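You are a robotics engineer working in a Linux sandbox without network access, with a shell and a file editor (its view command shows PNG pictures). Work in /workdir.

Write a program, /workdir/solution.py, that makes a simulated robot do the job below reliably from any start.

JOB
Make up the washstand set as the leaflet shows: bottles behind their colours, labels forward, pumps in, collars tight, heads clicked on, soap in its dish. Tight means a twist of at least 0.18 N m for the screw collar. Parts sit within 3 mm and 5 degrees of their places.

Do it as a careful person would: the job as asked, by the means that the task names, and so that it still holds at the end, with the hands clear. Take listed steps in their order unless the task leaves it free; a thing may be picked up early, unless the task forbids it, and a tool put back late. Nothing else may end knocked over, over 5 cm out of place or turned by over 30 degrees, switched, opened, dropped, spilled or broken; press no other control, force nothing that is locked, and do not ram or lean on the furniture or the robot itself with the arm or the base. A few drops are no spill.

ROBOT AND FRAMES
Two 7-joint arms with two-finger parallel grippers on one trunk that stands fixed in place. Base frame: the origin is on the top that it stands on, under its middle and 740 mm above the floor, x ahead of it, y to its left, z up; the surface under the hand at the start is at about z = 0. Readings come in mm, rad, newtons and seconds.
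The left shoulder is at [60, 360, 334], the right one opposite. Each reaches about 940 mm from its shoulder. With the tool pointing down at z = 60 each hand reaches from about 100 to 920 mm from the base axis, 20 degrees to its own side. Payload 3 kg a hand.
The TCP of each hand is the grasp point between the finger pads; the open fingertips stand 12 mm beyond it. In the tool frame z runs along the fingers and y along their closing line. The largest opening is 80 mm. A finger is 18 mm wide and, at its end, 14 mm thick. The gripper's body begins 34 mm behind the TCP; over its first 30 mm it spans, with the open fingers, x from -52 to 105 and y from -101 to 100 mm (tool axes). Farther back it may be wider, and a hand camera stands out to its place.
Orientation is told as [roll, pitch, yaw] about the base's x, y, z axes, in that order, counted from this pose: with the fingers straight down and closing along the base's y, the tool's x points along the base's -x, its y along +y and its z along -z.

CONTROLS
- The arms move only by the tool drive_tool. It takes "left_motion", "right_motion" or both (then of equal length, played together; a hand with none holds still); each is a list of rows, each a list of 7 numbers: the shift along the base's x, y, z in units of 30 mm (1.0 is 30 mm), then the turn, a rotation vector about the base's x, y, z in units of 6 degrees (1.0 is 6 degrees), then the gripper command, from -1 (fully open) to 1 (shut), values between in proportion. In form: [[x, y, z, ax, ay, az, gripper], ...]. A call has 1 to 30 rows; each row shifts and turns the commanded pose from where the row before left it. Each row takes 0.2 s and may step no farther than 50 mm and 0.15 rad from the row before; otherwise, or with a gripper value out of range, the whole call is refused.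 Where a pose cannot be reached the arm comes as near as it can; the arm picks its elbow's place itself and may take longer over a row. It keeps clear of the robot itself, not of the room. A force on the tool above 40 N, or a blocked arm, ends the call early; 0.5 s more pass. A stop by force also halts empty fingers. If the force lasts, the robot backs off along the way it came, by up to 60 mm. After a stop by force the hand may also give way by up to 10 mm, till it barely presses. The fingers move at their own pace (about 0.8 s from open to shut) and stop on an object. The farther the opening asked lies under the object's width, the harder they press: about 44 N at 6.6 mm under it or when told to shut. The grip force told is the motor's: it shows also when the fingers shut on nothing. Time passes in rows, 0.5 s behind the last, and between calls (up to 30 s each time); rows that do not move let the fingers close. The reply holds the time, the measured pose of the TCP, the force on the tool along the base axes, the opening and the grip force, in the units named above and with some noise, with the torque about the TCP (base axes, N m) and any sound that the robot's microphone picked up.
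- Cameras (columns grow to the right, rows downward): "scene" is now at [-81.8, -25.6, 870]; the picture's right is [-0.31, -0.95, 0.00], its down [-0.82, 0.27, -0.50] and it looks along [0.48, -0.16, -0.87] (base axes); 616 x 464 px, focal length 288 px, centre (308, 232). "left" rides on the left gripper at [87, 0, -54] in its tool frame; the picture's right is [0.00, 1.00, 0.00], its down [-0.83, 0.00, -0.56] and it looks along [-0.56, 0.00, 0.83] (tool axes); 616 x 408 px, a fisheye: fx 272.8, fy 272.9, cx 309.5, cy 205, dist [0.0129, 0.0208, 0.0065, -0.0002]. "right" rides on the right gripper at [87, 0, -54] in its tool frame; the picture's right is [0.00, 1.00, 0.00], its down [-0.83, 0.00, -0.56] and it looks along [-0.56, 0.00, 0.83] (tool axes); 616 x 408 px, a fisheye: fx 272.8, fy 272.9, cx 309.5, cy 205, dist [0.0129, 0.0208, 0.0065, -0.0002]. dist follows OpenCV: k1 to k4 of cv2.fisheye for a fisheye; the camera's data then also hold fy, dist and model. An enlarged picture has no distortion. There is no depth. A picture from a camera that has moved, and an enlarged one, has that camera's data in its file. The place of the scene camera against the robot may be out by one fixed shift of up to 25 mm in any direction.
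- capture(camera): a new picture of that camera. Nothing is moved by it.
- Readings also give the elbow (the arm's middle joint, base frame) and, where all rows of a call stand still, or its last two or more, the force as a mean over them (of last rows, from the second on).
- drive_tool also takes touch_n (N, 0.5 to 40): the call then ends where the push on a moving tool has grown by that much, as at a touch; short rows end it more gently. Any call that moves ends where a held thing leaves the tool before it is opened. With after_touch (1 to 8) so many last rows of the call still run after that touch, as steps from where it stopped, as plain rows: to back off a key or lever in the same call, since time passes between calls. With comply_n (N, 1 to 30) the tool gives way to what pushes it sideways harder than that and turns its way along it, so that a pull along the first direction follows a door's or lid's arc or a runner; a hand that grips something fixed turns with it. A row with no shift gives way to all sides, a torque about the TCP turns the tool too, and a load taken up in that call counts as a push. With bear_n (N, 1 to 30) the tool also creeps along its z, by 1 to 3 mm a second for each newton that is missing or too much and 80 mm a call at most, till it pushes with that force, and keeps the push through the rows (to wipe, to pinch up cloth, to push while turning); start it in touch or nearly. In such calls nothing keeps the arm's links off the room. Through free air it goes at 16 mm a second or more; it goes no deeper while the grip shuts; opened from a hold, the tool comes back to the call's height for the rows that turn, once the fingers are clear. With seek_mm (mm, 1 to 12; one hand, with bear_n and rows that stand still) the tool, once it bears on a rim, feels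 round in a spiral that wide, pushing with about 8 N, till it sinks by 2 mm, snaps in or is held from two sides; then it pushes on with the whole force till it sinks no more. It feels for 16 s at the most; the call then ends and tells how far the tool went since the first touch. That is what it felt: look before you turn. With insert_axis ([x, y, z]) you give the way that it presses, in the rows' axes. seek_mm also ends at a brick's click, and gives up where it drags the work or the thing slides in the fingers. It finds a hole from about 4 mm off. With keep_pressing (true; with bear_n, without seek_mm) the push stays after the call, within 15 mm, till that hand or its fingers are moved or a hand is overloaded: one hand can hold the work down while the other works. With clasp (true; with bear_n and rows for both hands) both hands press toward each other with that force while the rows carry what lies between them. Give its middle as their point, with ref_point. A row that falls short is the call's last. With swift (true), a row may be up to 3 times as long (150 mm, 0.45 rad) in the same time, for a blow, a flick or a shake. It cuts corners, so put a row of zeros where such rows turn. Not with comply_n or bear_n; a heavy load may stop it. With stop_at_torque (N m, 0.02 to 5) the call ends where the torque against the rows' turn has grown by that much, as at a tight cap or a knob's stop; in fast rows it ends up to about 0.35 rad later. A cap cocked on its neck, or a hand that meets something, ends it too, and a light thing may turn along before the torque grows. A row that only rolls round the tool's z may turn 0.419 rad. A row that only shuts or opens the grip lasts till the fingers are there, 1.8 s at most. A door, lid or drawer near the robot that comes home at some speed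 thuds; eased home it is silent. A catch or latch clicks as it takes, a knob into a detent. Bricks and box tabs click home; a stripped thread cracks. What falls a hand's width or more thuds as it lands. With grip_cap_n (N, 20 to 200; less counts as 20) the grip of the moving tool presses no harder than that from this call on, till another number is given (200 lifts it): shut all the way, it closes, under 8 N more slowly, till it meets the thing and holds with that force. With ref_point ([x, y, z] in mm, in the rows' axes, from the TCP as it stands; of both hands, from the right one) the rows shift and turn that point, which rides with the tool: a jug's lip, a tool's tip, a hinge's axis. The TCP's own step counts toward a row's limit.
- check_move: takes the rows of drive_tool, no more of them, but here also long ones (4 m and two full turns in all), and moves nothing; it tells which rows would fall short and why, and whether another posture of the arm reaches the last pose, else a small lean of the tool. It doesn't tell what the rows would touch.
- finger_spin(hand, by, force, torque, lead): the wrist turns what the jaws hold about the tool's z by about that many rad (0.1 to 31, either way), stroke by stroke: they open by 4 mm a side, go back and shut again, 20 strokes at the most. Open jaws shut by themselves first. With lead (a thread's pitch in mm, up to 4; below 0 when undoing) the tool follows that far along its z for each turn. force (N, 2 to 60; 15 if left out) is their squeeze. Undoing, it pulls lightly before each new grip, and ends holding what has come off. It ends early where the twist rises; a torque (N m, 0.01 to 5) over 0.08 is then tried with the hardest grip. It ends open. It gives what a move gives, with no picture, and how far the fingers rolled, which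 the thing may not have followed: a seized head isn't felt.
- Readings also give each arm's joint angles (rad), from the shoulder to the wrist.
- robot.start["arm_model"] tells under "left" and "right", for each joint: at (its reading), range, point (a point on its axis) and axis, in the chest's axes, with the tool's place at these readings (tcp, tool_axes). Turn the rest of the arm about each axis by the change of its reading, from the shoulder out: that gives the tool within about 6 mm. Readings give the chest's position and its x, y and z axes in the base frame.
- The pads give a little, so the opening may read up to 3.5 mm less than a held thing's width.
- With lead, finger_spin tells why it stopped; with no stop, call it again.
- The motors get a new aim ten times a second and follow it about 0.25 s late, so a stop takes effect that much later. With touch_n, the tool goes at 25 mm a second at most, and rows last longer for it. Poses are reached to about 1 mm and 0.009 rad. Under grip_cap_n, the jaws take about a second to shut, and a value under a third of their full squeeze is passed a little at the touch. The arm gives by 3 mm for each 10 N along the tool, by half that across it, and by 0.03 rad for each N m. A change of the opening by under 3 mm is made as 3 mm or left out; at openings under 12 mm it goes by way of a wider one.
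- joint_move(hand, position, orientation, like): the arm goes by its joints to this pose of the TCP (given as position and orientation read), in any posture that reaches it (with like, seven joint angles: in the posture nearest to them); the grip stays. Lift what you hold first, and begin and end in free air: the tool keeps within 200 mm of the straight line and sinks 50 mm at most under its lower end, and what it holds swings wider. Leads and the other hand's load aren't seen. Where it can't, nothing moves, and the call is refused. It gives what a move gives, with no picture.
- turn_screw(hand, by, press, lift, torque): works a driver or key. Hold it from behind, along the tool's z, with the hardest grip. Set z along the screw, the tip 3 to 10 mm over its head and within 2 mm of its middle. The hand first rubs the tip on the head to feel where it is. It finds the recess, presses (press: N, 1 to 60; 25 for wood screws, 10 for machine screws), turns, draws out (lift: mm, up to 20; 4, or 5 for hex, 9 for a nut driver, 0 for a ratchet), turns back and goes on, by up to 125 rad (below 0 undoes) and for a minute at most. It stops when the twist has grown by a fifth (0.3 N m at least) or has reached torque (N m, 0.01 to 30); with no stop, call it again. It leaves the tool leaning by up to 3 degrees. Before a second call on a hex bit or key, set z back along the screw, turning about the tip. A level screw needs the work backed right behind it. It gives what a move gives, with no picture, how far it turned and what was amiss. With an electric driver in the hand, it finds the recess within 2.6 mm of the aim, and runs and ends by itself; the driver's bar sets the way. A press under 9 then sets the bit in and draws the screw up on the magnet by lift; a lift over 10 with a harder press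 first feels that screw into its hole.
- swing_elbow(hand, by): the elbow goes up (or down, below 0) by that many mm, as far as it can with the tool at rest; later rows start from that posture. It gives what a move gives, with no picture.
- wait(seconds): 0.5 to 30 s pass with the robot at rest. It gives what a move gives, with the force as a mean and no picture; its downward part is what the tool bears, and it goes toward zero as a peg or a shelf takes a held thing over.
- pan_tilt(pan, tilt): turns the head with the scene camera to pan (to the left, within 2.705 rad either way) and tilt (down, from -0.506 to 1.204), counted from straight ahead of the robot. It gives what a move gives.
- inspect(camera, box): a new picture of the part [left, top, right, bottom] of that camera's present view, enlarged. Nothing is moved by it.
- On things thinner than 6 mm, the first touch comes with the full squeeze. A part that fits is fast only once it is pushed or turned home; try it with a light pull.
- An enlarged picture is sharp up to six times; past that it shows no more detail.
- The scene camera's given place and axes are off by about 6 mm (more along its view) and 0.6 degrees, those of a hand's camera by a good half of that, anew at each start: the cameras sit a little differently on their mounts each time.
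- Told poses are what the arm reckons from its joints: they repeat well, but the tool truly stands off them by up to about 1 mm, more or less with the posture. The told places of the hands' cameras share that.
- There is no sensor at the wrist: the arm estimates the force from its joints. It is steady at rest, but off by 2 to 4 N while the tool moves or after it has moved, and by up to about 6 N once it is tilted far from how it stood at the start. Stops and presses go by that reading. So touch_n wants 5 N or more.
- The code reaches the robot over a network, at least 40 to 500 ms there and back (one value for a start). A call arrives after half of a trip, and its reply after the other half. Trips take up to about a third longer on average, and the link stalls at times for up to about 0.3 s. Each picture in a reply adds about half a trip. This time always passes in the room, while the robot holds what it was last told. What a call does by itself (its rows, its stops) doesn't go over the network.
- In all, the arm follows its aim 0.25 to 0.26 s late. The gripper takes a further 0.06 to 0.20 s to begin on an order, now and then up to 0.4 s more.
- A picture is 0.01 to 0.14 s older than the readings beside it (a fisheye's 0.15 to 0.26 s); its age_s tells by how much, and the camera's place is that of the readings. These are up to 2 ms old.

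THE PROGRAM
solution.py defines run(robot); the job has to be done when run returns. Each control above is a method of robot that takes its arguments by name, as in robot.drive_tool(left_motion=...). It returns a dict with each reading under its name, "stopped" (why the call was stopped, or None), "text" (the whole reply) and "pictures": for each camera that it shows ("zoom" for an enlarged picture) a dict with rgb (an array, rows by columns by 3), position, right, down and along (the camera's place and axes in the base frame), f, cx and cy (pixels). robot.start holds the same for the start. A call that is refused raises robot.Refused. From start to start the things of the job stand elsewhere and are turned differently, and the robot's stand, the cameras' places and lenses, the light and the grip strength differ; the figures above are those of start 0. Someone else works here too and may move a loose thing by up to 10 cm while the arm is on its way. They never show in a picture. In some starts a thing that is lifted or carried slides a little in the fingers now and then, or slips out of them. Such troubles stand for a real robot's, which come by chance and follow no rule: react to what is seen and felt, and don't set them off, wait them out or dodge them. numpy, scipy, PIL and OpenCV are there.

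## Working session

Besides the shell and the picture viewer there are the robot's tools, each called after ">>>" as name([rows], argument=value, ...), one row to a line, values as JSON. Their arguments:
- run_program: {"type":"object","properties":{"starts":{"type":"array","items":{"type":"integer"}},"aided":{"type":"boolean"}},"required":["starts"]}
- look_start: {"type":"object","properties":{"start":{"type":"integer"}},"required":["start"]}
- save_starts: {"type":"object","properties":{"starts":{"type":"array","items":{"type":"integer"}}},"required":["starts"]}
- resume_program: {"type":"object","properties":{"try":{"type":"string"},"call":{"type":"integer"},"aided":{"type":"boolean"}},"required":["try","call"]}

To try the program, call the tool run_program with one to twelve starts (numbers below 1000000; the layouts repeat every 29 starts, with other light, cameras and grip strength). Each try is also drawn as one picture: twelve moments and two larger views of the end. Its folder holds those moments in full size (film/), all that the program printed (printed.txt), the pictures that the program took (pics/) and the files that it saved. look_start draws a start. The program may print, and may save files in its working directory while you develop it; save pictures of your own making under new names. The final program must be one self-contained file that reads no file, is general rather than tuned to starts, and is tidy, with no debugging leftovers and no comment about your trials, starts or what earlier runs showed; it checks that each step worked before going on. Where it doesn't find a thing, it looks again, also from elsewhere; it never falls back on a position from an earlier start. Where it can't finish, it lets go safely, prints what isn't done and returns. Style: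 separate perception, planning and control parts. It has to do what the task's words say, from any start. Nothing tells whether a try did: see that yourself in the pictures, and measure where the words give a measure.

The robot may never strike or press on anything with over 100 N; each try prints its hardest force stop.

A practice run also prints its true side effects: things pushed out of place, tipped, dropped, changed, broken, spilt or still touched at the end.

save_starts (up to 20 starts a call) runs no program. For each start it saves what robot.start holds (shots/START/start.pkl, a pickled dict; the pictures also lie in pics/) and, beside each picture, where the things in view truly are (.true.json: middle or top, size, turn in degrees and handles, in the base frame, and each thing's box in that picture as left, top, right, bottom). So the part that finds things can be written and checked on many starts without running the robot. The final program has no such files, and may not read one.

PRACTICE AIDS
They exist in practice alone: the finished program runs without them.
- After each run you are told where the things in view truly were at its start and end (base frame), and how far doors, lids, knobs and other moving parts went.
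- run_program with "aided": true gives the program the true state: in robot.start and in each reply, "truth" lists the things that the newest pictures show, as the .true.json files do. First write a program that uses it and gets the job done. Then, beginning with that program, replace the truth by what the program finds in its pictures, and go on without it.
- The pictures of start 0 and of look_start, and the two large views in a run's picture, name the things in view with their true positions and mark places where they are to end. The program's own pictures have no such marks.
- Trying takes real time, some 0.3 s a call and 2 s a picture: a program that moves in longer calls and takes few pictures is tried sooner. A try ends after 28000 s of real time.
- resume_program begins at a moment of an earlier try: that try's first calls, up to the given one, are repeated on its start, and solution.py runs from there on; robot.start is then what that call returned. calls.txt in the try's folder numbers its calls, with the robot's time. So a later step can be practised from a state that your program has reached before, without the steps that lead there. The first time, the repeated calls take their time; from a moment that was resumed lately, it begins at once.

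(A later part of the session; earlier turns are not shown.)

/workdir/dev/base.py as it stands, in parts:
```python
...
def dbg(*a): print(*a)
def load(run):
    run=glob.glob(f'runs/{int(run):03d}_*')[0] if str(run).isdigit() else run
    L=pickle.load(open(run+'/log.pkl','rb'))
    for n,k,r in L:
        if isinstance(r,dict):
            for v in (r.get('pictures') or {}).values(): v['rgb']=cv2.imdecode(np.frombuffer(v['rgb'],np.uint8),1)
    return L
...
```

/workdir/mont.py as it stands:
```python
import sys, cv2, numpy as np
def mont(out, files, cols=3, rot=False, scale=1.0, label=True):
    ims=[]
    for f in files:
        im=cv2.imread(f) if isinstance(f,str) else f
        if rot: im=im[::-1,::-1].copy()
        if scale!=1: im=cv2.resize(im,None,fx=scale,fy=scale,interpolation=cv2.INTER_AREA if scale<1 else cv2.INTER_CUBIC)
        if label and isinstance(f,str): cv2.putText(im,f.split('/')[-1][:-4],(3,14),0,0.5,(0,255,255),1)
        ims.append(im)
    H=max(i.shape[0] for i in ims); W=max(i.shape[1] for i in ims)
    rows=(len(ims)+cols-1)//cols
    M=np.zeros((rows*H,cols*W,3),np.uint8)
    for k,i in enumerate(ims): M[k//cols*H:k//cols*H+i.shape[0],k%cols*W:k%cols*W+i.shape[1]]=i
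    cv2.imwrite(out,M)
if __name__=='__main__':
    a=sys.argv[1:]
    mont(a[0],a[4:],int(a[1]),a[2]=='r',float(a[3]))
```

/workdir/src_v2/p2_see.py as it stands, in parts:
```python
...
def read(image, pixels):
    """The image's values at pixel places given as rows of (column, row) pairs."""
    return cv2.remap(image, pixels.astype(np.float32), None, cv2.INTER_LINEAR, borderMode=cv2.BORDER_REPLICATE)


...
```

>>> run_program(starts=[0,3,1,2,4,8,9,10,14,16,17,19], aided=true)

```text
start 0: the program ran to its end; ended at 528 s after 300 calls; force stops 0; side effects: none; picture: runs/028_start0/film.png
truly, at the start (base frame, mm): cement caddy middle [432.0, -274.0, 18.0], turned 50.0 degrees; yellow pump bottle middle [255.0, 68.0, 57.0], turned 28.0 degrees; pump insert middle [614.0, -295.0, 89.0], turned -46.0 degrees; green pump bottle middle [140.0, 29.0, 57.0], turned -28.0 degrees; pump insert middle [656.0, -338.0, 89.0], turned -46.0 degrees; purple pump bottle middle [329.0, -16.0, 57.0], turned -161.0 degrees; pump insert middle [698.0, -381.0, 89.0], turned -46.0 degrees; pink soap cake middle [115.0, -130.0, 12.0], turned 127.0 degrees; screw collar middle [402.0, -482.0, 9.0], turned -61.0 degrees; pump head middle [535.0, -356.0, 20.0], turned 24.0 degrees; screw collar middle [458.0, -516.0, 9.0], turned -18.0 degrees; pump head middle [583.0, -405.0, 20.0], turned 138.0 degrees; screw collar middle [487.0, -596.0, 9.0], turned -19.0 degrees; pump head middle [629.0, -447.0, 20.0], turned 138.0 degrees; washstand set leaflet middle [560.0, 8.0, 133.0], turned -51.0 degrees; peg board middle [575.0, -414.0, 8.0], turned -42.0 degrees
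truly, at the end (base frame, mm): 
dropped
calls 300 pictures 67 cpu 41

start 3: the program ran to its end; ended at 548 s after 293 calls; force stops 0; side effects: none; picture: runs/028_start3/film.png
truly, at the start (base frame, mm): cement caddy middle [284.0, -171.0, 18.0], turned 164.0 degrees; yellow pump bottle middle [204.0, 154.0, 57.0], turned -43.0 degrees; pump insert middle [527.0, -245.0, 89.0], turned -32.0 degrees; green pump bottle middle [104.0, 84.0, 57.0], turned -64.0 degrees; pump insert middle [578.0, -277.0, 89.0], turned -32.0 degrees; purple pump bottle middle [302.0, 74.0, 57.0], turned 15.0 degrees; pump insert middle [629.0, -308.0, 89.0], turned -32.0 degrees; pink soap cake middle [396.0, -26.0, 12.0], turned 147.0 degrees; screw collar middle [375.0, -394.0, 9.0], turned -28.0 degrees; pump head middle [441.0, -300.0, 20.0], turned 134.0 degrees; screw collar middle [340.0, -472.0, 9.0], turned -48.0 degrees; pump head middle [484.0, -345.0, 20.0], turned 134.0 degrees; screw collar middle [435.0, -438.0, 9.0], turned -102.0 degrees; pump head middle [530.0, -396.0, 20.0], turned -35.0 degrees; washstand set leaflet middle [527.0, 77.0, 133.0], turned -48.0 degrees; pump stand middle [578.0, -277.0, 62.0], turned -32.0 degrees
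truly, at the end (base frame, mm): cement caddy middle [284.0, -171.0, 18.0], turned 164.0 degrees; yellow pump bottle middle [231.0, -8.0, 57.0], turned -1.0 degrees; pump insert middle [528.0, -245.0, 89.0], turned -32.0 degrees; green pump bottle middle [104.0, 84.0, 57.0], turned -64.0 degrees; pump insert middle [445.0, -114.0, 9.0], turned -10.0 degrees; purple pump bottle middle [302.0, 74.0, 57.0], turned 15.0 degrees; pump insert middle [631.0, -308.0, 89.0], turned 103.0 degrees; pink soap cake middle [321.0, 8.0, 12.0], turned -60.0 degrees; screw collar middle [563.0, -360.0, 9.0], turned -64.0 degrees; pump head middle [105.0, -21.0, 8.0], turned -9.0 degrees; screw collar middle [439.0, -376.0, 9.0], turned -48.0 degrees; pump head middle [156.0, 61.0, 10.0], turned 115.0 degrees; screw collar middle [96.0, -70.0, 9.0], turned -10.0 degrees; pump head middle [189.0, 101.0, 12.0], turned 27.0 degrees; washstand set leaflet middle [527.0, 77.0, 133.0], turned -48.0 degrees; pump stand middle [579.0, -277.0, 62.0], turned -32.0 degrees
dropped
calls 293 pictures 60 cpu 35

start 1: the program ran to its end; ended at 935 s after 499 calls; force stops 0; side effects: none; picture: runs/028_start1/film.png
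truly, at the start (base frame, mm): cement caddy middle [378.0, -187.0, 18.0], turned 27.0 degrees; yellow pump bottle middle [247.0, 101.0, 57.0], turned -62.0 degrees; pump insert middle [612.0, -267.0, 89.0], turned -35.0 degrees; green pump bottle middle [156.0, -37.0, 57.0], turned -53.0 degrees; pump insert middle [661.0, -301.0, 89.0], turned -35.0 degrees; purple pump bottle middle [189.0, -136.0, 57.0], turned -20.0 degrees; pump insert middle [710.0, -336.0, 89.0], turned -35.0 degrees; pink soap cake middle [320.0, 25.0, 12.0], turned 50.0 degrees; screw collar middle [313.0, -449.0, 9.0], turned -108.0 degrees; pump head middle [528.0, -325.0, 20.0], turned 131.0 degrees; screw collar middle [392.0, -540.0, 9.0], turned -61.0 degrees; pump head middle [569.0, -371.0, 20.0], turned 131.0 degrees; screw collar middle [539.0, -556.0, 9.0], turned -19.0 degrees; pump head middle [610.0, -418.0, 20.0], turned 131.0 degrees; washstand set leaflet middle [590.0, 36.0, 133.0], turned -41.0 degrees; peg board middle [560.0, -379.0, 8.0], turned -49.0 degrees
truly, at the end (base frame, mm): cement caddy middle [379.0, -187.0, 18.0], turned 27.0 degrees; yellow pump bottle middle [291.0, -193.0, 69.0], turned 27.0 degrees; pump insert middle [364.0, -156.0, 89.0], turned 55.0 degrees; green pump bottle middle [364.0, -156.0, 69.0], turned 27.0 degrees; pump insert middle [434.0, -120.0, 89.0], turned 14.0 degrees; purple pump bottle middle [434.0, -119.0, 69.0], turned 26.0 degrees; pump insert middle [292.0, -193.0, 89.0], turned 24.0 degrees; pink soap cake middle [400.0, -226.0, 24.0], turned -153.0 degrees; screw collar middle [434.0, -119.0, 121.0], turned 103.0 degrees; pump head middle [298.0, -203.0, 159.0], turned 28.0 degrees; screw collar middle [364.0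, -156.0, 121.0], turned -14.0 degrees; pump head middle [370.0, -166.0, 159.0], turned 28.0 degrees; screw collar middle [291.0, -193.0, 121.0], turned -150.0 degrees; pump head middle [439.0, -130.0, 159.0], turned 28.0 degrees; washstand set leaflet middle [590.0, 36.0, 133.0], turned -41.0 degrees; pump stand middle [661.0, -301.0, 62.0], turned -35.0 degrees
The washstand set is made up.
calls 499 pictures 74 cpu 51

start 2: the program ran to its end; ended at 1046 s after 499 calls; force stops 0; side effects: none; picture: runs/028_start2/film.png
truly, at the start (base frame, mm): cement caddy middle [397.0, -240.0, 18.0], turned -176.0 degrees; yellow pump bottle middle [214.0, 63.0, 57.0], turned -174.0 degrees; pump insert middle [647.0, -322.0, 89.0], turned -51.0 degrees; green pump bottle middle [101.0, -58.0, 57.0], turned 8.0 degrees; pump insert middle [685.0, -368.0, 89.0], turned -51.0 degrees; purple pump bottle middle [357.0, 0.0, 57.0], turned -139.0 degrees; pump insert middle [723.0, -414.0, 89.0], turned -51.0 degrees; pink soap cake middle [170.0, -133.0, 12.0], turned -139.0 degrees; screw collar middle [331.0, -430.0, 9.0], turned -67.0 degrees; pump head middle [551.0, -377.0, 20.0], turned 135.0 degrees; screw collar middle [523.0, -485.0, 9.0], turned -28.0 degrees; pump head middle [595.0, -421.0, 20.0], turned 135.0 degrees; screw collar middle [426.0, -549.0, 9.0], turned -28.0 degrees; pump head middle [639.0, -464.0, 20.0], turned 135.0 degrees; washstand set leaflet middle [607.0, 13.0, 133.0], turned -42.0 degrees; peg board middle [587.0, -429.0, 8.0], turned -45.0 degrees
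truly, at the end (base frame, mm): cement caddy middle [397.0, -240.0, 18.0], turned -176.0 degrees; yellow pump bottle middle [480.0, -269.0, 69.0], turned -177.0 degrees; pump insert middle [320.0, -281.0, 89.0], turned 142.0 degrees; green pump bottle middle [400.0, -274.0, 69.0], turned -176.0 degrees; pump insert middle [400.0, -274.0, 89.0], turned 149.0 degrees; purple pump bottle middle [319.0, -281.0, 69.0], turned -176.0 degrees; pump insert middle [480.0, -268.0, 89.0], turned -89.0 degrees; pink soap cake middle [394.0, -196.0, 24.0], turned -176.0 degrees; screw collar middle [480.0, -269.0, 121.0], turned 103.0 degrees; pump head middle [479.0, -257.0, 159.0], turned -176.0 degrees; screw collar middle [400.0, -274.0, 121.0], turned 173.0 degrees; pump head middle [399.0, -262.0, 159.0], turned -175.0 degrees; screw collar middle [319.0, -281.0, 121.0], turned 8.0 degrees; pump head middle [319.0, -270.0, 159.0], turned -176.0 degrees; washstand set leaflet middle [607.0, 13.0, 133.0], turned -42.0 degrees; peg board middle [586.0, -429.0, 8.0], turned -45.0 degrees
The washstand set is made up.
calls 499 pictures 73 cpu 57

start 4: the program ran to its end; ended at 1347 s after 716 calls; force stops 1, the hardest at 40 N; side effects: none; picture: runs/028_start4/film.png
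truly, at the start (base frame, mm): cement caddy middle [440.0, -195.0, 18.0], turned 178.0 degrees; yellow pump bottle middle [279.0, 30.0, 57.0], turned 137.0 degrees; pump insert middle [648.0, -320.0, 89.0], turned -57.0 degrees; green pump bottle middle [118.0, 23.0, 57.0], turned -15.0 degrees; pump insert middle [681.0, -371.0, 89.0], turned -57.0 degrees; purple pump bottle middle [207.0, -147.0, 57.0], turned 176.0 degrees; pump insert middle [714.0, -421.0, 89.0], turned -57.0 degrees; pink soap cake middle [321.0, -388.0, 12.0], turned 165.0 degrees; screw collar middle [444.0, -477.0, 9.0], turned -42.0 degrees; pump head middle [556.0, -424.0, 20.0], turned 166.0 degrees; screw collar middle [354.0, -480.0, 9.0], turned -43.0 degrees; pump head middle [599.0, -471.0, 20.0], turned -84.0 degrees; screw collar middle [503.0, -526.0, 9.0], turned -84.0 degrees; pump head middle [647.0, -507.0, 20.0], turned 132.0 degrees; washstand set leaflet middle [594.0, 47.0, 133.0], turned -45.0 degrees; peg board middle [597.0, -469.0, 8.0], turned -48.0 degrees
truly, at the end (base frame, mm): cement caddy middle [441.0, -195.0, 18.0], turned 178.0 degrees; yellow pump bottle middle [520.0, -233.0, 69.0], turned 177.0 degrees; pump insert middle [360.0, -227.0, 89.0], turned 51.0 degrees; green pump bottle middle [440.0, -229.0, 69.0], turned 178.0 degrees; pump insert middle [440.0, -230.0, 89.0], turned 88.0 degrees; purple pump bottle middle [360.0, -227.0, 69.0], turned 178.0 degrees; pump insert middle [519.0, -233.0, 89.0], turned 116.0 degrees; pink soap cake middle [442.0, -150.0, 24.0], turned -2.0 degrees; screw collar middle [440.0, -229.0, 121.0], turned -138.0 degrees; pump head middle [360.0, -216.0, 159.0], turned 177.0 degrees; screw collar middle [520.0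, -233.0, 121.0], turned -42.0 degrees; pump head middle [441.0, -218.0, 159.0], turned 178.0 degrees; screw collar middle [360.0, -227.0, 121.0], turned -172.0 degrees; pump head middle [520.0, -221.0, 159.0], turned 178.0 degrees; washstand set leaflet middle [594.0, 47.0, 133.0], turned -45.0 degrees; pump stand middle [681.0, -371.0, 62.0], turned -57.0 degrees
Mishap: the collar does not go into its place.
Mishap: the collar does not go into its place.
Mishap: the soap does not sit well in its place.
The washstand set is made up.
calls 716 pictures 109 cpu 67

start 8: the program ran to its end; ended at 1047 s after 563 calls; force stops 0; side effects: none; picture: runs/028_start8/film.png
truly, at the start (base frame, mm): cement caddy middle [399.0, -265.0, 18.0], turned 134.0 degrees; yellow pump bottle middle [165.0, 41.0, 57.0], turned -137.0 degrees; pump insert middle [642.0, -301.0, 89.0], turned -51.0 degrees; green pump bottle middle [189.0, -133.0, 57.0], turned 73.0 degrees; pump insert middle [680.0, -348.0, 89.0], turned -51.0 degrees; purple pump bottle middle [301.0, -38.0, 57.0], turned 81.0 degrees; pump insert middle [718.0, -394.0, 89.0], turned -51.0 degrees; pink soap cake middle [264.0, -430.0, 12.0], turned 133.0 degrees; screw collar middle [421.0, -468.0, 9.0], turned -28.0 degrees; pump head middle [556.0, -377.0, 20.0], turned 136.0 degrees; screw collar middle [475.0, -447.0, 9.0], turned -45.0 degrees; pump head middle [600.0, -420.0, 20.0], turned 136.0 degrees; screw collar middle [397.0, -523.0, 9.0], turned -52.0 degrees; pump head middle [560.0, -553.0, 12.0], turned -51.0 degrees; washstand set leaflet middle [519.0, 35.0, 133.0], turned -28.0 degrees; peg board middle [592.0, -428.0, 8.0], turned -44.0 degrees
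truly, at the end (base frame, mm): cement caddy middle [399.0, -265.0, 18.0], turned 134.0 degrees; yellow pump bottle middle [430.0, -347.0, 69.0], turned 133.0 degrees; pump insert middle [429.0, -346.0, 89.0], turned 87.0 degrees; green pump bottle middle [374.0, -289.0, 69.0], turned 133.0 degrees; pump insert middle [318.0, -232.0, 89.0], turned 27.0 degrees; purple pump bottle middle [318.0, -232.0, 69.0], turned 133.0 degrees; pump insert middle [374.0, -290.0, 89.0], turned 40.0 degrees; pink soap cake middle [430.0, -234.0, 24.0], turned -46.0 degrees; screw collar middle [374.0, -289.0, 121.0], turned 160.0 degrees; pump head middle [382.0, -282.0, 159.0], turned 134.0 degrees; screw collar middle [318.0, -232.0, 121.0], turned -178.0 degrees; pump head middle [326.0, -224.0, 159.0], turned 135.0 degrees; screw collar middle [430.0, -347.0, 121.0], turned 119.0 degrees; pump head middle [438.0, -338.0, 159.0], turned 133.0 degrees; washstand set leaflet middle [519.0, 35.0, 133.0], turned -28.0 degrees; pump stand middle [680.0, -348.0, 62.0], turned -51.0 degrees
Mishap: the hand did not get down to the green bottle.
The washstand set is made up.
calls 563 pictures 81 cpu 59

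start 9: the program ran to its end; ended at 1637 s after 967 calls; force stops 0; side effects: none; picture: runs/028_start9/film.png
truly, at the start (base frame, mm): cement caddy middle [426.0, -170.0, 18.0], turned 45.0 degrees; yellow pump bottle middle [284.0, 53.0, 57.0], turned -33.0 degrees; pump insert middle [607.0, -298.0, 89.0], turned -51.0 degrees; green pump bottle middle [121.0, -74.0, 57.0], turned 163.0 degrees; pump insert middle [645.0, -345.0, 89.0], turned -51.0 degrees; purple pump bottle middle [270.0, -108.0, 57.0], turned 31.0 degrees; pump insert middle [683.0, -391.0, 89.0], turned -51.0 degrees; pink soap cake middle [206.0, -207.0, 12.0], turned 143.0 degrees; screw collar middle [379.0, -388.0, 9.0], turned -41.0 degrees; pump head middle [536.0, -396.0, 20.0], turned 139.0 degrees; screw collar middle [435.0, -417.0, 9.0], turned -62.0 degrees; pump head middle [583.0, -437.0, 20.0], turned 139.0 degrees; screw collar middle [528.0, -493.0, 9.0], turned -156.0 degrees; pump head middle [629.0, -478.0, 20.0], turned 139.0 degrees; washstand set leaflet middle [582.0, 26.0, 133.0], turned -48.0 degrees; peg board middle [575.0, -446.0, 8.0], turned -41.0 degrees
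truly, at the end (base frame, mm): cement caddy middle [426.0, -170.0, 18.0], turned 45.0 degrees; yellow pump bottle middle [345.0, -201.0, 69.0], turned 44.0 degrees; pump insert middle [345.0, -202.0, 89.0], turned -84.0 degrees; green pump bottle middle [402.0, -146.0, 69.0], turned 44.0 degrees; pump insert middle [457.0, -88.0, 89.0], turned -144.0 degrees; purple pump bottle middle [458.0, -88.0, 69.0], turned 45.0 degrees; pump insert middle [402.0, -145.0, 89.0], turned -180.0 degrees; pink soap cake middle [458.0, -200.0, 24.0], turned 45.0 degrees; screw collar middle [458.0, -88.0, 121.0], turned -163.0 degrees; pump head middle [354.0, -210.0, 159.0], turned 46.0 degrees; screw collar middle [402.0, -146.0, 121.0], turned 120.0 degrees; pump head middle [465.0, -96.0, 159.0], turned 45.0 degrees; screw collar middle [345.0, -201.0, 121.0], turned -48.0 degrees; pump head middle [411.0, -153.0, 159.0], turned 45.0 degrees; peg board middle [575.0, -446.0, 8.0], turned -41.0 degrees
Mishap: the collar does not go into its place.
Mishap: the soap does not sit well in its place.
Mishap: the soap is not where it was.
Mishap: the soap was not found.
Mishap: the grip missed the soap.
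Mishap: the soap is not where it was.
Mishap: the soap is not where it was.
Mishap: the soap was not found.
Mishap: the soap was not found.
Mishap: the soap is not where it was.
Mishap: the soap was not found.
Mishap: the grip missed the soap.
Mishap: the soap was not found.
Mishap: the soap is not where it was.
Mishap: the soap is not where it was.
Mishap: the soap is not where it was.
Not done: soap
calls 967 pictures 234 cpu 383

start 10: the program ran to its end; ended at 1110 s after 522 calls; force stops 0; side effects: none; picture: runs/028_start10/film.png
truly, at the start (base frame, mm): cement caddy middle [416.0, -190.0, 18.0], turned 118.0 degrees; yellow pump bottle middle [225.0, 85.0, 57.0], turned -67.0 degrees; pump insert middle [623.0, -310.0, 89.0], turned -37.0 degrees; green pump bottle middle [118.0, -81.0, 57.0], turned -42.0 degrees; pump insert middle [671.0, -347.0, 89.0], turned -37.0 degrees; purple pump bottle middle [237.0, -108.0, 57.0], turned -58.0 degrees; pump insert middle [719.0, -383.0, 89.0], turned -37.0 degrees; pink soap cake middle [299.0, -308.0, 12.0], turned 86.0 degrees; screw collar middle [295.0, -435.0, 9.0], turned -83.0 degrees; pump head middle [525.0, -365.0, 20.0], turned 140.0 degrees; screw collar middle [486.0, -523.0, 9.0], turned -66.0 degrees; pump head middle [573.0, -405.0, 20.0], turned 140.0 degrees; screw collar middle [440.0, -578.0, 9.0], turned -27.0 degrees; pump head middle [637.0, -453.0, 20.0], turned 143.0 degrees; washstand set leaflet middle [502.0, 90.0, 133.0], turned -48.0 degrees; peg board middle [566.0, -414.0, 8.0], turned -40.0 degrees
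truly, at the end (base frame, mm): cement caddy middle [417.0, -190.0, 18.0], turned 118.0 degrees; yellow pump bottle middle [424.0, -277.0, 69.0], turned 118.0 degrees; pump insert middle [424.0, -277.0, 89.0], turned -106.0 degrees; green pump bottle middle [385.0, -207.0, 69.0], turned 117.0 degrees; pump insert middle [385.0, -207.0, 89.0], turned -105.0 degrees; purple pump bottle middle [348.0, -136.0, 69.0], turned 118.0 degrees; pump insert middle [348.0, -136.0, 89.0], turned -83.0 degrees; pink soap cake middle [456.0, -169.0, 24.0], turned -62.0 degrees; screw collar middle [424.0, -277.0, 121.0], turned 128.0 degrees; pump head middle [434.0, -271.0, 159.0], turned 117.0 degrees; screw collar middle [385.0, -207.0, 121.0], turned 98.0 degrees; pump head middle [358.0, -131.0, 159.0], turned 118.0 degrees; screw collar middle [348.0, -136.0, 121.0], turned 135.0 degrees; pump head middle [395.0, -202.0, 159.0], turned 118.0 degrees; washstand set leaflet middle [502.0, 90.0, 133.0], turned -48.0 degrees; pump stand middle [671.0, -347.0, 62.0], turned -37.0 degrees
The washstand set is made up.
calls 522 pictures 75 cpu 65

start 14: the program ran to its end; ended at 1319 s after 799 calls; force stops 0; side effects: none; picture: runs/028_start14/film.png
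truly, at the start (base frame, mm): cement caddy middle [375.0, -245.0, 18.0], turned -6.0 degrees; yellow pump bottle middle [183.0, 31.0, 57.0], turned -164.0 degrees; pump insert middle [601.0, -318.0, 89.0], turned -45.0 degrees; green pump bottle middle [123.0, -125.0, 57.0], turned -148.0 degrees; pump insert middle [644.0, -360.0, 89.0], turned -45.0 degrees; purple pump bottle middle [280.0, -67.0, 57.0], turned -67.0 degrees; pump insert middle [686.0, -403.0, 89.0], turned -45.0 degrees; pink soap cake middle [288.0, 103.0, 12.0], turned 84.0 degrees; screw collar middle [315.0, -450.0, 9.0], turned -63.0 degrees; pump head middle [534.0, -367.0, 20.0], turned 133.0 degrees; screw collar middle [480.0, -524.0, 9.0], turned -136.0 degrees; pump head middle [584.0, -418.0, 20.0], turned -177.0 degrees; screw collar middle [638.0, -555.0, 9.0], turned -39.0 degrees; pump head middle [619.0, -458.0, 20.0], turned 133.0 degrees; washstand set leaflet middle [613.0, -49.0, 133.0], turned -59.0 degrees; pump stand middle [644.0, -360.0, 62.0], turned -45.0 degrees
truly, at the end (base frame, mm): cement caddy middle [375.0, -245.0, 18.0], turned -6.0 degrees; yellow pump bottle middle [298.0, -203.0, 69.0], turned -7.0 degrees; pump insert middle [379.0, -211.0, 89.0], turned -101.0 degrees; green pump bottle middle [379.0, -210.0, 69.0], turned -6.0 degrees; pump insert middle [298.0, -203.0, 89.0], turned 8.0 degrees; purple pump bottle middle [458.0, -219.0, 69.0], turned -7.0 degrees; pump insert middle [458.0, -218.0, 89.0], turned 52.0 degrees; pink soap cake middle [288.0, 103.0, 12.0], turned 84.0 degrees; screw collar middle [458.0, -219.0, 121.0], turned 117.0 degrees; pump head middle [297.0, -215.0, 159.0], turned -6.0 degrees; screw collar middle [298.0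, -203.0, 121.0], turned -83.0 degrees; pump head middle [378.0, -222.0, 159.0], turned -5.0 degrees; screw collar middle [379.0, -210.0, 121.0], turned 30.0 degrees; pump head middle [603.0, -456.0, 17.0], turned -159.0 degrees; pump stand middle [644.0, -360.0, 62.0], turned -45.0 degrees; peg board middle [564.0, -424.0, 8.0], turned -50.0 degrees
Mishap: the head is not where it was.
Mishap: a part cannot be gripped where it is.
Mishap: a part cannot be gripped where it is.
Mishap: a part cannot be gripped where it is.
Mishap: a part cannot be gripped where it is.
Mishap: a part cannot be gripped where it is.
Mishap: a part cannot be gripped where it is.
Mishap: a part cannot be gripped where it is.
Mishap: a part cannot be gripped where it is.
Mishap: a part cannot be gripped where it is.
Mishap: a part cannot be gripped where it is.
Mishap: a part cannot be gripped where it is.
Mishap: a part cannot be gripped where it is.
Mishap: a part cannot be gripped where it is.
Mishap: a part cannot be gripped where it is.
Mishap: a part cannot be gripped where it is.
Not done: head (purple), soap
calls 799 pictures 191 cpu 134

start 16: the program ran to its end; ended at 901 s after 491 calls; force stops 0; side effects: none; picture: runs/028_start16/film.png
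truly, at the start (base frame, mm): cement caddy middle [403.0, -165.0, 18.0], turned -111.0 degrees; yellow pump bottle middle [176.0, 37.0, 57.0], turned -26.0 degrees; pump insert middle [643.0, -246.0, 89.0], turned -37.0 degrees; green pump bottle middle [128.0, -91.0, 57.0], turned -56.0 degrees; pump insert middle [691.0, -282.0, 89.0], turned -37.0 degrees; purple pump bottle middle [304.0, 19.0, 57.0], turned -157.0 degrees; pump insert middle [738.0, -319.0, 89.0], turned -37.0 degrees; pink soap cake middle [303.0, -365.0, 12.0], turned -91.0 degrees; screw collar middle [364.0, -425.0, 9.0], turned -63.0 degrees; pump head middle [550.0, -407.0, 20.0], turned 152.0 degrees; screw collar middle [447.0, -501.0, 9.0], turned -23.0 degrees; pump head middle [605.0, -436.0, 20.0], turned 152.0 degrees; screw collar middle [501.0, -568.0, 9.0], turned -66.0 degrees; pump head middle [671.0, -475.0, 20.0], turned -49.0 degrees; washstand set leaflet middle [544.0, 86.0, 133.0], turned -39.0 degrees; pump stand middle [691.0, -282.0, 62.0], turned -37.0 degrees
truly, at the end (base frame, mm): cement caddy middle [403.0, -165.0, 18.0], turned -111.0 degrees; yellow pump bottle middle [464.0, -103.0, 69.0], turned -113.0 degrees; pump insert middle [464.0, -103.0, 89.0], turned -154.0 degrees; green pump bottle middle [435.0, -177.0, 69.0], turned -112.0 degrees; pump insert middle [407.0, -252.0, 89.0], turned 11.0 degrees; purple pump bottle middle [407.0, -252.0, 69.0], turned -111.0 degrees; pump insert middle [435.0, -177.0, 89.0], turned 57.0 degrees; pink soap cake middle [361.0, -149.0, 24.0], turned 68.0 degrees; screw collar middle [407.0, -252.0, 121.0], turned -141.0 degrees; pump head middle [454.0, -99.0, 159.0], turned -112.0 degrees; screw collar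 middle [464.0, -103.0, 121.0], turned -74.0 degrees; pump head middle [424.0, -173.0, 159.0], turned -111.0 degrees; screw collar middle [435.0, -177.0, 121.0], turned -66.0 degrees; pump head middle [396.0, -248.0, 159.0], turned -111.0 degrees; washstand set leaflet middle [544.0, 86.0, 133.0], turned -39.0 degrees; pump stand middle [691.0, -282.0, 62.0], turned -37.0 degrees
The washstand set is made up.
calls 491 pictures 74 cpu 60

start 17: the program ran to its end; ended at 1149 s after 606 calls; force stops 0; side effects: none; picture: runs/028_start17/film.png
truly, at the start (base frame, mm): cement caddy middle [380.0, -202.0, 18.0], turned -114.0 degrees; yellow pump bottle middle [452.0, 60.0, 57.0], turned -41.0 degrees; pump insert middle [451.0, -434.0, 89.0], turned -102.0 degrees; green pump bottle middle [221.0, -4.0, 57.0], turned -88.0 degrees; pump insert middle [438.0, -492.0, 89.0], turned -102.0 degrees; purple pump bottle middle [325.0, 44.0, 57.0], turned -118.0 degrees; pump insert middle [425.0, -551.0, 89.0], turned -102.0 degrees; pink soap cake middle [150.0, -84.0, 12.0], turned 169.0 degrees; screw collar middle [207.0, -441.0, 9.0], turned -88.0 degrees; pump head middle [338.0, -400.0, 20.0], turned 90.0 degrees; screw collar middle [152.0, -503.0, 9.0], turned -110.0 degrees; pump head middle [338.0, -462.0, 20.0], turned 90.0 degrees; screw collar middle [219.0, -564.0, 9.0], turned -106.0 degrees; pump head middle [338.0, -524.0, 20.0], turned 90.0 degrees; washstand set leaflet middle [657.0, -125.0, 133.0], turned -87.0 degrees; peg board middle [326.0, -462.0, 8.0], turned -90.0 degrees
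truly, at the end (base frame, mm): cement caddy middle [380.0, -202.0, 18.0], turned -114.0 degrees; yellow pump bottle middle [445.0, -144.0, 69.0], turned -115.0 degrees; green pump bottle middle [412.0, -217.0, 69.0], turned -116.0 degrees; pump insert middle [412.0, -218.0, 89.0], turned -40.0 degrees; purple pump bottle middle [379.0, -290.0, 69.0], turned -115.0 degrees; pump insert middle [445.0, -144.0, 89.0], turned 164.0 degrees; pink soap cake middle [340.0, -183.0, 24.0], turned -114.0 degrees; screw collar middle [445.0, -144.0, 121.0], turned 57.0 degrees; pump head middle [435.0, -139.0, 159.0], turned -114.0 degrees; screw collar middle [412.0, -217.0, 121.0], turned -39.0 degrees; pump head middle [401.0, -213.0, 159.0], turned -115.0 degrees; screw collar middle [379.0, -290.0, 121.0], turned -171.0 degrees; pump head middle [368.0, -284.0, 159.0], turned -114.0 degrees; washstand set leaflet middle [657.0, -125.0, 133.0], turned -87.0 degrees; peg board middle [326.0, -462.0, 8.0], turned -90.0 degrees; pump stand middle [438.0, -492.0, 62.0], turned -102.0 degrees
Mishap: the collar does not go into its place.
The washstand set is made up.
calls 606 pictures 83 cpu 63

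start 19: the program ran to its end; ended at 973 s after 526 calls; force stops 0; side effects: none; picture: runs/028_start19/film.png
truly, at the start (base frame, mm): cement caddy middle [369.0, -185.0, 18.0], turned 21.0 degrees; yellow pump bottle middle [141.0, 66.0, 57.0], turned -61.0 degrees; pump insert middle [633.0, -286.0, 89.0], turned -60.0 degrees; green pump bottle middle [116.0, -73.0, 57.0], turned -42.0 degrees; pump insert middle [664.0, -338.0, 89.0], turned -60.0 degrees; purple pump bottle middle [229.0, -83.0, 57.0], turned -18.0 degrees; pump insert middle [694.0, -390.0, 89.0], turned -60.0 degrees; pink soap cake middle [254.0, 113.0, 12.0], turned -94.0 degrees; screw collar middle [449.0, -373.0, 9.0], turned -11.0 degrees; pump head middle [543.0, -386.0, 20.0], turned 134.0 degrees; screw collar middle [430.0, -533.0, 9.0], turned -82.0 degrees; pump head middle [564.0, -437.0, 20.0], turned -34.0 degrees; screw collar middle [489.0, -471.0, 9.0], turned -42.0 degrees; pump head middle [629.0, -475.0, 20.0], turned 134.0 degrees; washstand set leaflet middle [521.0, 74.0, 133.0], turned -47.0 degrees; peg board middle [578.0, -438.0, 8.0], turned -46.0 degrees
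truly, at the end (base frame, mm): cement caddy middle [369.0, -185.0, 18.0], turned 21.0 degrees; yellow pump bottle middle [282.0, -179.0, 69.0], turned 20.0 degrees; pump insert middle [355.0, -152.0, 89.0], turned -54.0 degrees; green pump bottle middle [356.0, -152.0, 69.0], turned 20.0 degrees; pump insert middle [431.0, -124.0, 89.0], turned 14.0 degrees; purple pump bottle middle [432.0, -124.0, 69.0], turned 21.0 degrees; pump insert middle [282.0, -179.0, 89.0], turned 35.0 degrees; pink soap cake middle [384.0, -226.0, 24.0], turned 21.0 degrees; screw collar middle [356.0, -152.0, 121.0], turned 75.0 degrees; pump head middle [435.0, -135.0, 159.0], turned 20.0 degrees; screw collar middle [282.0, -179.0, 121.0], turned 151.0 degrees; pump head middle [359.0, -163.0, 159.0], turned 19.0 degrees; screw collar middle [432.0, -124.0, 121.0], turned 26.0 degrees; pump head middle [286.0, -190.0, 159.0], turned 22.0 degrees; washstand set leaflet middle [521.0, 74.0, 133.0], turned -47.0 degrees; pump stand middle [663.0, -338.0, 62.0], turned -59.0 degrees
The washstand set is made up.
calls 526 pictures 75 cpu 60
```

```bash
cd /workdir; for s in 4 9 17; do echo "== $s"; grep -h "touch at\|TROUBLE\|check collar\|held collar\|host pump\|== collar\|force\|soap" runs/028_start$s/dbg.txt | grep -v "scene:" | sed 's/score //; s/sharp //; s/seen //' | awk '/== collar/{p=1} /== soap/{p=0} p' | cut -c1-130 | awk '/touch at/{printf "%s ",$4; next} {print ""; printf "%s",$0}' | head -24; done
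```

```text
== 4

[197] == collar cost 5.5 lean 0 t 361.6  
[210] held collar 0.96 0.98 0.77 slip [ 0.7  -0.2  -0.62] 0.6 |err [ 0.5 -0.3  0.6] tilt 0.5/0
[210] host pump 0.98 1.0 0.85 moved [ 0.1  -0.16  0.03] |err [ 1.3 -0.9  0.1] tilt 0.3/04.7 6.1 6.0 7.9 6.0 7.4 
[228] held collar 0.96 0.99 0.77 slip [0.55 0.16 0.26] 2.2 |err [ 0.4 -0.4 -0.3] tilt 2.1/2
[228] host pump 0.99 1.0 0.76 moved [-1.16  0.86  0.06] |err [ 1.1 -1.1  0.2] tilt 0.3/04.8 9.2 6.8 6.7 7.1 6.5 
[245] TROUBLE the collar does not go into its place
[250] held collar 0.87 0.97 0.76 slip [ 0.87 -0.11  0.85] 2.5 |err [0.7 0.8 0.1] tilt 2.3/3
[275] == collar cost 5.5 lean 0 t 483.4  
[289] held collar 0.87 0.98 0.74 slip [ 1.14  0.25 -0.18] 0.6 |err [0.6 0.6 0.3] tilt 0.7/0
[289] host pump 1.0 1.0 0.76 moved [-1.42  0.28  0.  ] |err [0.7 0.1 0.2] tilt 0.4/06.5 6.7 5.9 6.6 2.7 
[304] check collar 0.92 0.96 0.67 shift [1.64 1.46 0.  ] tilt 3.3 spin -0.0 |err [ 0.8 -0.3  1.4] tilt 3.3/0
[348] check collar 0.81 0.87 0.54 shift [ 0.57 -0.11  0.79] tilt 2.0 spin -0.0 |err [ 1.5 -1.5  1. ] tilt 2.0/0
[348] == collar cost 5.7 lean 0 t 651.3  
[361] held collar 0.78 0.97 0.76 slip [ 0.33 -0.16 -0.14] 0.5 |err [ 0.2 -0.3  0.5] tilt 0.5/0
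[361] host pump 0.97 0.98 0.98 moved [ 0.89  1.05 -0.17] |err [ 1.3 -0.1  0.5] tilt 0.6/06.5 -0.6 
[370] check collar 0.93 0.96 0.59 shift [-2.2   0.64 -0.32] tilt 0.7 spin -0.0 |err [ 1.7 -0.4  1.4] tilt 0.7/0
[414] check collar 0.87 0.94 0.65 shift [-0.93 -0.08 -0.04] tilt 0.5 spin -0.0 |err [ 1.9 -1.1  0.2] tilt 0.5/0
[414] == collar cost 5.7 lean 0 t 801.7  
[428] held collar 0.83 0.99 0.77 slip [ 1.19 -0.53 -0.32] 0.3 |err [ 0.7 -0.3  0.2] tilt 0.5/0
[428] host pump 1.0 1.0 1.0 moved [ 1.26  1.   -0.13] |err [ 1.5 -0.7  0.5] tilt 0.6/04.9 7.6 6.7 7.7 7.3 7.1 
[446] held collar 0.8 0.97 0.78 slip [ 0.94  0.07 -0.33] 3.7 |err [ 0.5 -0.1  0.5] tilt 3.7/4
[446] host pump 1.0 1.0 0.91 moved [-1.2  -0.53 -0.02] |err [ 1.3 -0.3  0.4] tilt 0.5/06.1 7.0 6.5 6.8 6.8 6.4 
[463] TROUBLE the collar does not go into its place
== 9

[175] == collar cost 5.6 lean 0 t 287.1  
[189] held collar 0.99 1.0 0.76 slip [ 1.13 -0.1   0.04] 0.3 |err [-0.2 -0.3 -0.1] tilt 0.3/0
[189] host pump 0.99 0.98 0.96 moved [-0.25  0.02 -0.01] |err [ 0.5 -0.6  0.6] tilt 0.5/0-1.0 
[195] check collar 0.82 0.95 0.66 shift [ 0.32  0.53 -1.1 ] tilt 0.2 spin 0.0 |err [ 0.5 -0.1  0.7] tilt 0.2/0
[239] check collar 0.72 0.91 0.64 shift [-0.97  0.52  0.68] tilt 0.4 spin 0.0 |err [ 0.1 -1.1  0.9] tilt 0.4/0
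[239] == collar cost 5.7 lean 0 t 428.3  
[251] held collar 0.98 0.99 0.78 slip [ 0.17 -0.2  -0.35] 0.3 |err [ 0.5  0.5 -0.4] tilt 0.2/0
[251] host pump 0.99 0.98 0.96 moved [-0.07 -0.26 -0.12] |err [ 0.2 -0.4  0.2] tilt 0.3/0-0.7 
[257] check collar 0.9 0.92 0.67 shift [-0.75  0.12 -0.2 ] tilt 1.9 spin -0.0 |err [ 0.4 -1.   1.2] tilt 1.9/0
[301] check collar 0.78 0.89 0.61 shift [-0.47 -0.13  0.63] tilt 0.7 spin -0.0 |err [ 1.4 -1.5  0.8] tilt 0.7/0
[301] == collar cost 5.9 lean 0 t 565.0  
[314] held collar 0.99 0.99 0.74 slip [ 0.85 -0.06 -0.1 ] 0.5 |err [ 0.2 -0.4  0.7] tilt 0.3/0
[314] host pump 0.62 0.85 1.0 moved [ 0.3   0.26 -0.02] |err [0.4 0.2 0.4] tilt 0.4/04.4 6.1 7.7 7.2 7.7 8.0 
[332] held collar 0.99 1.0 0.73 slip [-1.05  0.18  0.19] 5.0 |err [ 0.6 -0.2 -0.2] tilt 4.8/5
[332] host pump 0.61 0.84 0.96 moved [-0.94 -1.68 -0.  ] |err [ 0.5 -0.5  0.4] tilt 0.4/0
[334] held collar 0.95 0.98 0.74 slip [ 0.11  0.08 -0.44] 0.2 |err [ 0.8 -0.4 -0.3] tilt 0.2/0
[334] host pump 0.58 0.83 1.0 moved [-0.03 -0.    0.04] |err [ 0.5 -0.5  0.5] tilt 0.4/06.0 4.4 6.8 6.4 6.8 6.5 
[350] TROUBLE the collar does not go into its place
[354] held collar 0.96 0.99 0.74 slip [-0.04  0.1   0.19] 0.4 |err [0.5 0.1 0.4] tilt 0.1/1
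[376] == collar cost 5.7 lean 0 t 667.2  
[388] held collar 0.92 0.99 0.74 slip [-0.06 -0.35 -0.65] 0.4 |err [-0.1  0.  -0.3] tilt 0.2/0
[388] host pump 0.74 0.87 0.9 moved [-1.26 -0.56  0.02] |err [ 0.2 -1.   0.5] tilt 0.4/04.3 -1.2 
[396] check collar 0.94 0.92 0.59 shift [ 0.58  0.44 -0.48] tilt 0.8 spin -0.0 |err [ 0.5 -0.5  1.2] tilt 0.8/0
== 17

[174] == collar cost 7.5 lean 10 t 302.7  
[192] held collar 0.96 1.0 0.75 slip [ 0.61 -0.13  1.03] 0.7 |err [-0.  -0.5  0.1] tilt 0.5/0
[192] host pump 1.0 1.0 0.85 moved [0.07 1.15 0.41] |err [ 0.8 -0.1  0.7] tilt 0.6/0-0.6 
[198] check collar 0.88 0.94 0.7 shift [ 0.41 -1.7  -0.89] tilt 2.0 spin -0.0 |err [ 0.1 -1.8  1. ] tilt 2.0/0
[242] check collar 0.87 0.92 0.64 shift [-0.51 -0.6   0.36] tilt 0.6 spin -0.0 |err [-0.8 -1.1  0.6] tilt 0.6/0
[242] == collar cost 11.6 lean 10 t 460.0  
[261] held collar 0.84 0.99 0.78 slip [ 0.61  1.24 -1.04] 0.2 |err [ 0.7 -1.1 -0.5] tilt 0.3/0
[261] host pump 0.8 0.91 1.0 moved [-1.34  0.05 -0.22] |err [-0.7 -1.7 -0. ] tilt 0.3/05.8 7.3 5.7 6.2 5.8 5.9 
[279] held collar 0.86 0.99 0.75 slip [-0.57  0.13  1.09] 1.5 |err [ 0.8 -1.2 -0.4] tilt 1.5/2
[279] host pump 0.79 0.9 0.98 moved [ 1.02 -0.38  0.05] |err [-0.7 -1.1  0. ] tilt 0.3/04.0 4.7 6.5 6.8 4.4 6.6 
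[295] TROUBLE the collar does not go into its place
[299] held collar 0.94 0.99 0.75 slip [-1.38 -0.64  0.07] 0.4 |err [-0.2 -1.3 -0.7] tilt 0.5/1
[321] == collar cost 5.7 lean 0 t 593.9  
[333] held collar 0.99 1.0 0.74 slip [ 1.31  0.5  -0.1 ] 0.4 |err [-0.2 -0.9 -0.2] tilt 0.4/0
[333] host pump 0.97 1.0 0.94 moved [-0.99  0.13 -0.03] |err [-0.6 -0.1  0. ] tilt 0.2/07.2 7.4 7.0 7.2 7.2 7.2 
[352] held collar 0.98 0.98 0.74 slip [ 0.24  0.3  -0.09] 0.4 |err [-0.3 -0.6 -0.6] tilt 0.2/0
[352] host pump 0.98 1.0 0.91 moved [ 0.21 -0.27 -0.01] |err [-0.4 -0.4 -0. ] tilt 0.1/0-0.7 
[358] check collar 0.89 0.94 0.69 shift [ 0.12  1.34 -0.61] tilt 1.4 spin -0.0 |err [-0.2 -1.2  0.6] tilt 1.4/0
[402] check collar 0.78 0.93 0.67 shift [1.07 1.54 0.34] tilt 2.1 spin 0.0 |err [ 0.4 -0.7  0.5] tilt 2.1/0
[402] == collar cost 12.0 lean 10 t 769.3  
[423] held collar 0.89 0.99 0.75 slip [ 0.27 -0.96  0.13] 0.3 |err [ 0.4 -0.6 -0.4] tilt 0.5/0
[423] host pump 0.85 0.98 0.96 moved [ 1.08  0.18 -0.09] |err [ 0.8 -0.9 -0. ] tilt 0.4/03.5 3.3 6.4 5.5 5.4 5.7 
[441] check collar 0.89 0.95 0.64 shift [-1.3   0.82 -0.48] tilt 0.6 spin 0.0 |err [ 0.6 -1.   0.7] tilt 0.6/0
```

```bash
cd /workdir; cat > tmp/b3.py <<'E'
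exec(open('dev/base.py').read())
import re
for d in sys.argv[1:]:
    L=pickle.load(open(d+'/log.pkl','rb')); txt=open(d+'/dbg.txt').read().split('\n')
    S=[];st={}
    for n,k,r in L:
        if isinstance(r,dict): st={**st,**r}
        S.append(st)
    last=None
    for l in txt:
        m=re.match(r'\[(\d+)\] (held (\w+)|touch at (\S+))',l)
        if not m: continue
        c=int(m[1])
        if m[3]:
            last=m[3]; 
            if last=='collar':
                # settle calls: up to the first with touch_n
                j=c+1
                while j<len(L) and L[j][0]=='drive_tool' and 'touch_n' not in L[j][1]: j+=1
                if j>=len(L) or 'touch_n' not in L[j][1]: last=None; continue
                ref=np.array(S[j-1]['right_position']); n=j-1-c
                rows=[np.array(L[i][1]['right_motion'])[:,:2].sum(0)*30 for i in range(c+1,j)]
                want=np.array(S[c+1]['right_position'])[:2]+(rows[1] if n>1 else 0)
                print('\n',d[-7:],c,'settled',(ref[:2]-want).round(1),end=' ')
        elif last=='collar':
            print(f"| {m[4]} {(np.array(S[c]['right_position'])[:2]-want).round(1)}",end=' ')
E
python3 tmp/b3.py runs/028_start{4,9,17,1,2,8,10} | sed 's/  */ /g; s/\[ /[/g; s/ \]/]/g'
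```

```text
 _start4 210 settled [0. 0.] | 4.7 [1. -0.2] | 6.1 [-0.7 0.] | 6.0 [2.3 -0.1] | 7.9 [0.7 -1.7] | 6.0 [1.4 0.9] | 7.4 [1.9 -1.] 
 _start4 228 settled [0.2 0.3] | 4.8 [0.6 0.] | 9.2 [-0.9 -0.1] | 6.8 [2.7 0.] | 6.7 [-0.6 -1.] | 7.1 [1.6 1.2] | 6.5 [1.1 -1.7] 
 _start4 250 settled [0.3 0.2] 
 _start4 289 settled [0.3 -0.8] | 6.5 [0.6 -0.2] | 6.7 [-0.9 -1.2] | 5.9 [2.3 0.4] | 6.6 [0.5 -1.5] | 2.7 [0.7 1.5] 
 _start4 361 settled [-0.6 0.9] | 6.5 [0.2 0.6] | -0.6 [-1.1 0.6] 
 _start4 428 settled [0. 0.] | 4.9 [0. -0.5] | 7.6 [-1.7 0.1] | 6.7 [1.4 -0.6] | 7.7 [-0.2 -2.3] | 7.3 [0.5 1.1] | 7.1 [1. -1.7] 
 _start4 446 settled [-0.2 0.2] | 6.1 [0.6 0.2] | 7.0 [-1.6 0.1] | 6.5 [1.7 0.4] | 6.8 [0.2 -1.3] | 6.8 [1.9 1.1] | 6.4 [1.2 -0.9] 
 _start4 467 settled [0. 0.] 
 _start4 472 settled [-0.4 -0.4] 
 _start4 512 settled [0. 0.] | -1.0 [0.2 0.5] 
 _start9 189 settled [0. 0.] | -1.0 [0.1 0.4] 
 _start9 251 settled [0. 0.] | -0.7 [-0.1 0.4] 
 _start9 314 settled [0. 0.] | 4.4 [0.8 0.7] | 6.1 [1.7 1.3] | 7.7 [-0.1 -0.2] | 7.2 [0.1 2.5] | 7.7 [1.7 -1.2] | 8.0 [-1.1 1.2] 
 _start9 334 settled [0. 0.] | 6.0 [0.2 0.3] | 4.4 [1.1 1.7] | 6.8 [-0.6 -1.7] | 6.4 [-0.5 3.1] | 6.8 [0.9 -2.3] | 6.5 [-1.8 1.2] 
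 _start9 354 settled [0. 0.] 
 _start9 388 settled [0. 0.] | 4.3 [1.3 0.2] | -1.2 [1. 1.4] 
 start17 192 settled [0. 0.] | -0.6 [0.9 -0.4] 
 start17 261 settled [0. 0.] | 5.8 [0.6 0.] | 7.3 [1.9 1.1] | 5.7 [-1.7 -1.2] | 6.2 [1.2 1.9] | 5.8 [0.4 -1.8] | 5.9 [-0.4 0.9] 
 start17 279 settled [0. 0.] | 4.0 [-0.1 0.] | 4.7 [0.9 0.3] | 6.5 [-1.1 -0.3] | 6.8 [0.2 1.3] | 4.4 [-0.5 -1.3] | 6.6 [-1.2 0.9] 
 start17 299 settled [0. 0.] 
 start17 333 settled [0.3 0.7] | 7.2 [0.7 0.4] | 7.4 [1.4 -1.5] | 7.0 [0.3 2.2] | 7.2 [2.6 0.5] | 7.2 [-0.8 0.5] | 7.2 [1.1 1.7] 
 start17 352 settled [0. 0.] | -0.7 [0.4 0.3] 
 start17 423 settled [0. 0.] | 3.5 [0.1 0.5] | 3.3 [-1.4 1.2] | 6.4 [1.5 -0.8] | 5.5 [-0.9 0.2] | 5.4 [0.9 1.3] | 5.7 [0.6 -1.3] 
 _start1 198 settled [0. 0.] | -0.5 [0.6 0.4] 
 _start1 263 settled [0. 0.] | -0.4 [-0.1 0.] 
 _start1 327 settled [0. 0.] | -0.3 [0.1 -0.6] 
 _start2 191 settled [-0.1 0.6] | -0.7 [0.4 0.7] 
 _start2 268 settled [0. 0.] | -0.9 [0.7 -0.5] 
 _start2 330 settled [0.5 -0.7] | -0.6 [0.7 0.3] 
 _start8 226 settled [-0. -0.3] | 6.2 [-0.2 -1.1] | 3.8 [0.8 0.9] | 6.2 [-1.2 -2.6] | 6.0 [-1. 0.5] | 6.0 [0.7 -2.5] | 6.0 [-2.3 -0.9] 
 _start8 245 settled [0. 0.] | -1.4 [0.4 0.1] 
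 _start8 312 settled [0. 0.] | 6.0 [0.4 0.3] | 7.1 [-0.9 2.] | 5.8 [1.4 -1.5] | 7.0 [-0.9 0.5] | 5.6 [1.8 -0.3] | 2.7 [0.4 -0.6] 
 _start8 389 settled [-0.6 0.3] | -1.4 [0. -0.] 
 start10 196 settled [0. 0.] | -0.8 [-0.2 -0.2] 
 start10 261 settled [0. 0.] | 6.1 [0.5 -0.5] | 7.8 [-0.3 1.5] | 5.5 [1.4 -2.] | 7.0 [-1.4 -0.3] | 6.2 [2.1 -0.5] | 6.0 [0. -2.4] 
 start10 279 settled [0.4 -0.6] | 5.9 [0.8 -0.2] | -0.2 [0.2 1.6] 
 start10 354 settled [0. 0.] | 1.9 [0.3 0.4] 
```

```bash
cd /workdir; python3 - <<'E'
import re,glob
for f in sorted(glob.glob('runs/02[178]_*/dbg.txt')+glob.glob('runs/016_*/dbg.txt')):
    t=open(f).read()
    for m in re.finditer(r'touch at (\S+)\n\[(\d+)\] check collar.*tilt \S+/(\d+)\n.*strokes of (\d+) lean (\S+)\n((?:.*\n)*?)\[(\d+)\] check collar (.*)',t):
        if int(m[3])>2:
            s=re.findall(r'stroke (\d+) (\S+) (STOP)?',m[6]); print(f[5:-8],m[2],'touch',m[1],'tilt',m[3],'stroke',m[4],m[5],'calls',int(m[7])-int(m[2]),' '.join(a+'!'*bool(c) for a,b,c in s if c), m[6].split()[-1])
E
sed -n '/\[260\]/,/\[369\]/p' runs/027_start13/dbg.txt | cut -c1-110 | head -20
```

```text
016_start13 324 touch 3.8 tilt 9 stroke 120 0 calls 44 1040! 1070! 112.0
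016_start6 228 touch 4.0 tilt 9 stroke 120 0 calls 40 960! 990! 112.0
016_start6 287 touch 6.7 tilt 16 stroke 120 0 calls 48 1159! 1189! 112.0
021_start12 237 touch 5.3 tilt 15 stroke 45 41 calls 109 361! 619! 1091! 1121! 112.0
027_start11 237 touch 4.0 tilt 8 stroke 120 0 calls 48 1040! 1060! 1082! 112.0
027_start11 370 touch 5.8 tilt 16 stroke 120 0 calls 48 973! 990! 995! 112.0
027_start12 240 touch 5.9 tilt 17 stroke 45 41 calls 117 849! 881! 1103! 1124! 1146! 112.0
027_start13 260 touch 6.9 tilt 15 stroke 60 27 calls 109 1043! 1158! 1163! 1229! 1248! 1254! 112.0
027_start7 209 touch 4.0 tilt 9 stroke 90 20 calls 56 918! 936! 950! 112.0
027_start7 346 touch 4.7 tilt 8 stroke 120 0 calls 60 864! 1004! 1056! 1067! 1081! 112.0
[260] check collar score 0.58 sharp 0.59 seen 0.82 shift [-0.42  0.57  2.69] tilt 2.9 spin 0.0 |err [-2.   1.5
[260] strokes of 60 lean 27
[334] stroke 1043 22 STOP Tz 0.11 dz 0.4 true yaw 8.0 112.0
[342] stroke 1140 60  Tz 0.35 dz -0.1 true yaw -2.0 112.0
[346] stroke 1158 18 STOP Tz 0.26 dz 0.3 true yaw -1.0 112.0
[350] stroke 1163 3 STOP Tz 0.24 dz -0.1 true yaw 0.0 112.0
[354] stroke 1200 37  Tz 0.27 dz -0.1 true yaw -3.0 112.0
[358] stroke 1229 29 STOP Tz 0.11 dz 0.2 true yaw -2.0 112.0
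[362] stroke 1248 20 STOP Tz 0.22 dz 0.2 true yaw -3.0 112.0
[366] stroke 1254 5 STOP Tz 0.04 dz -0.1 true yaw -3.0 112.0
[369] check collar score 0.78 sharp 0.94 seen 0.74 shift [-2.51 -1.14  0.2 ] tilt 2.1 spin 0.0 |err [-1.   0.3
```

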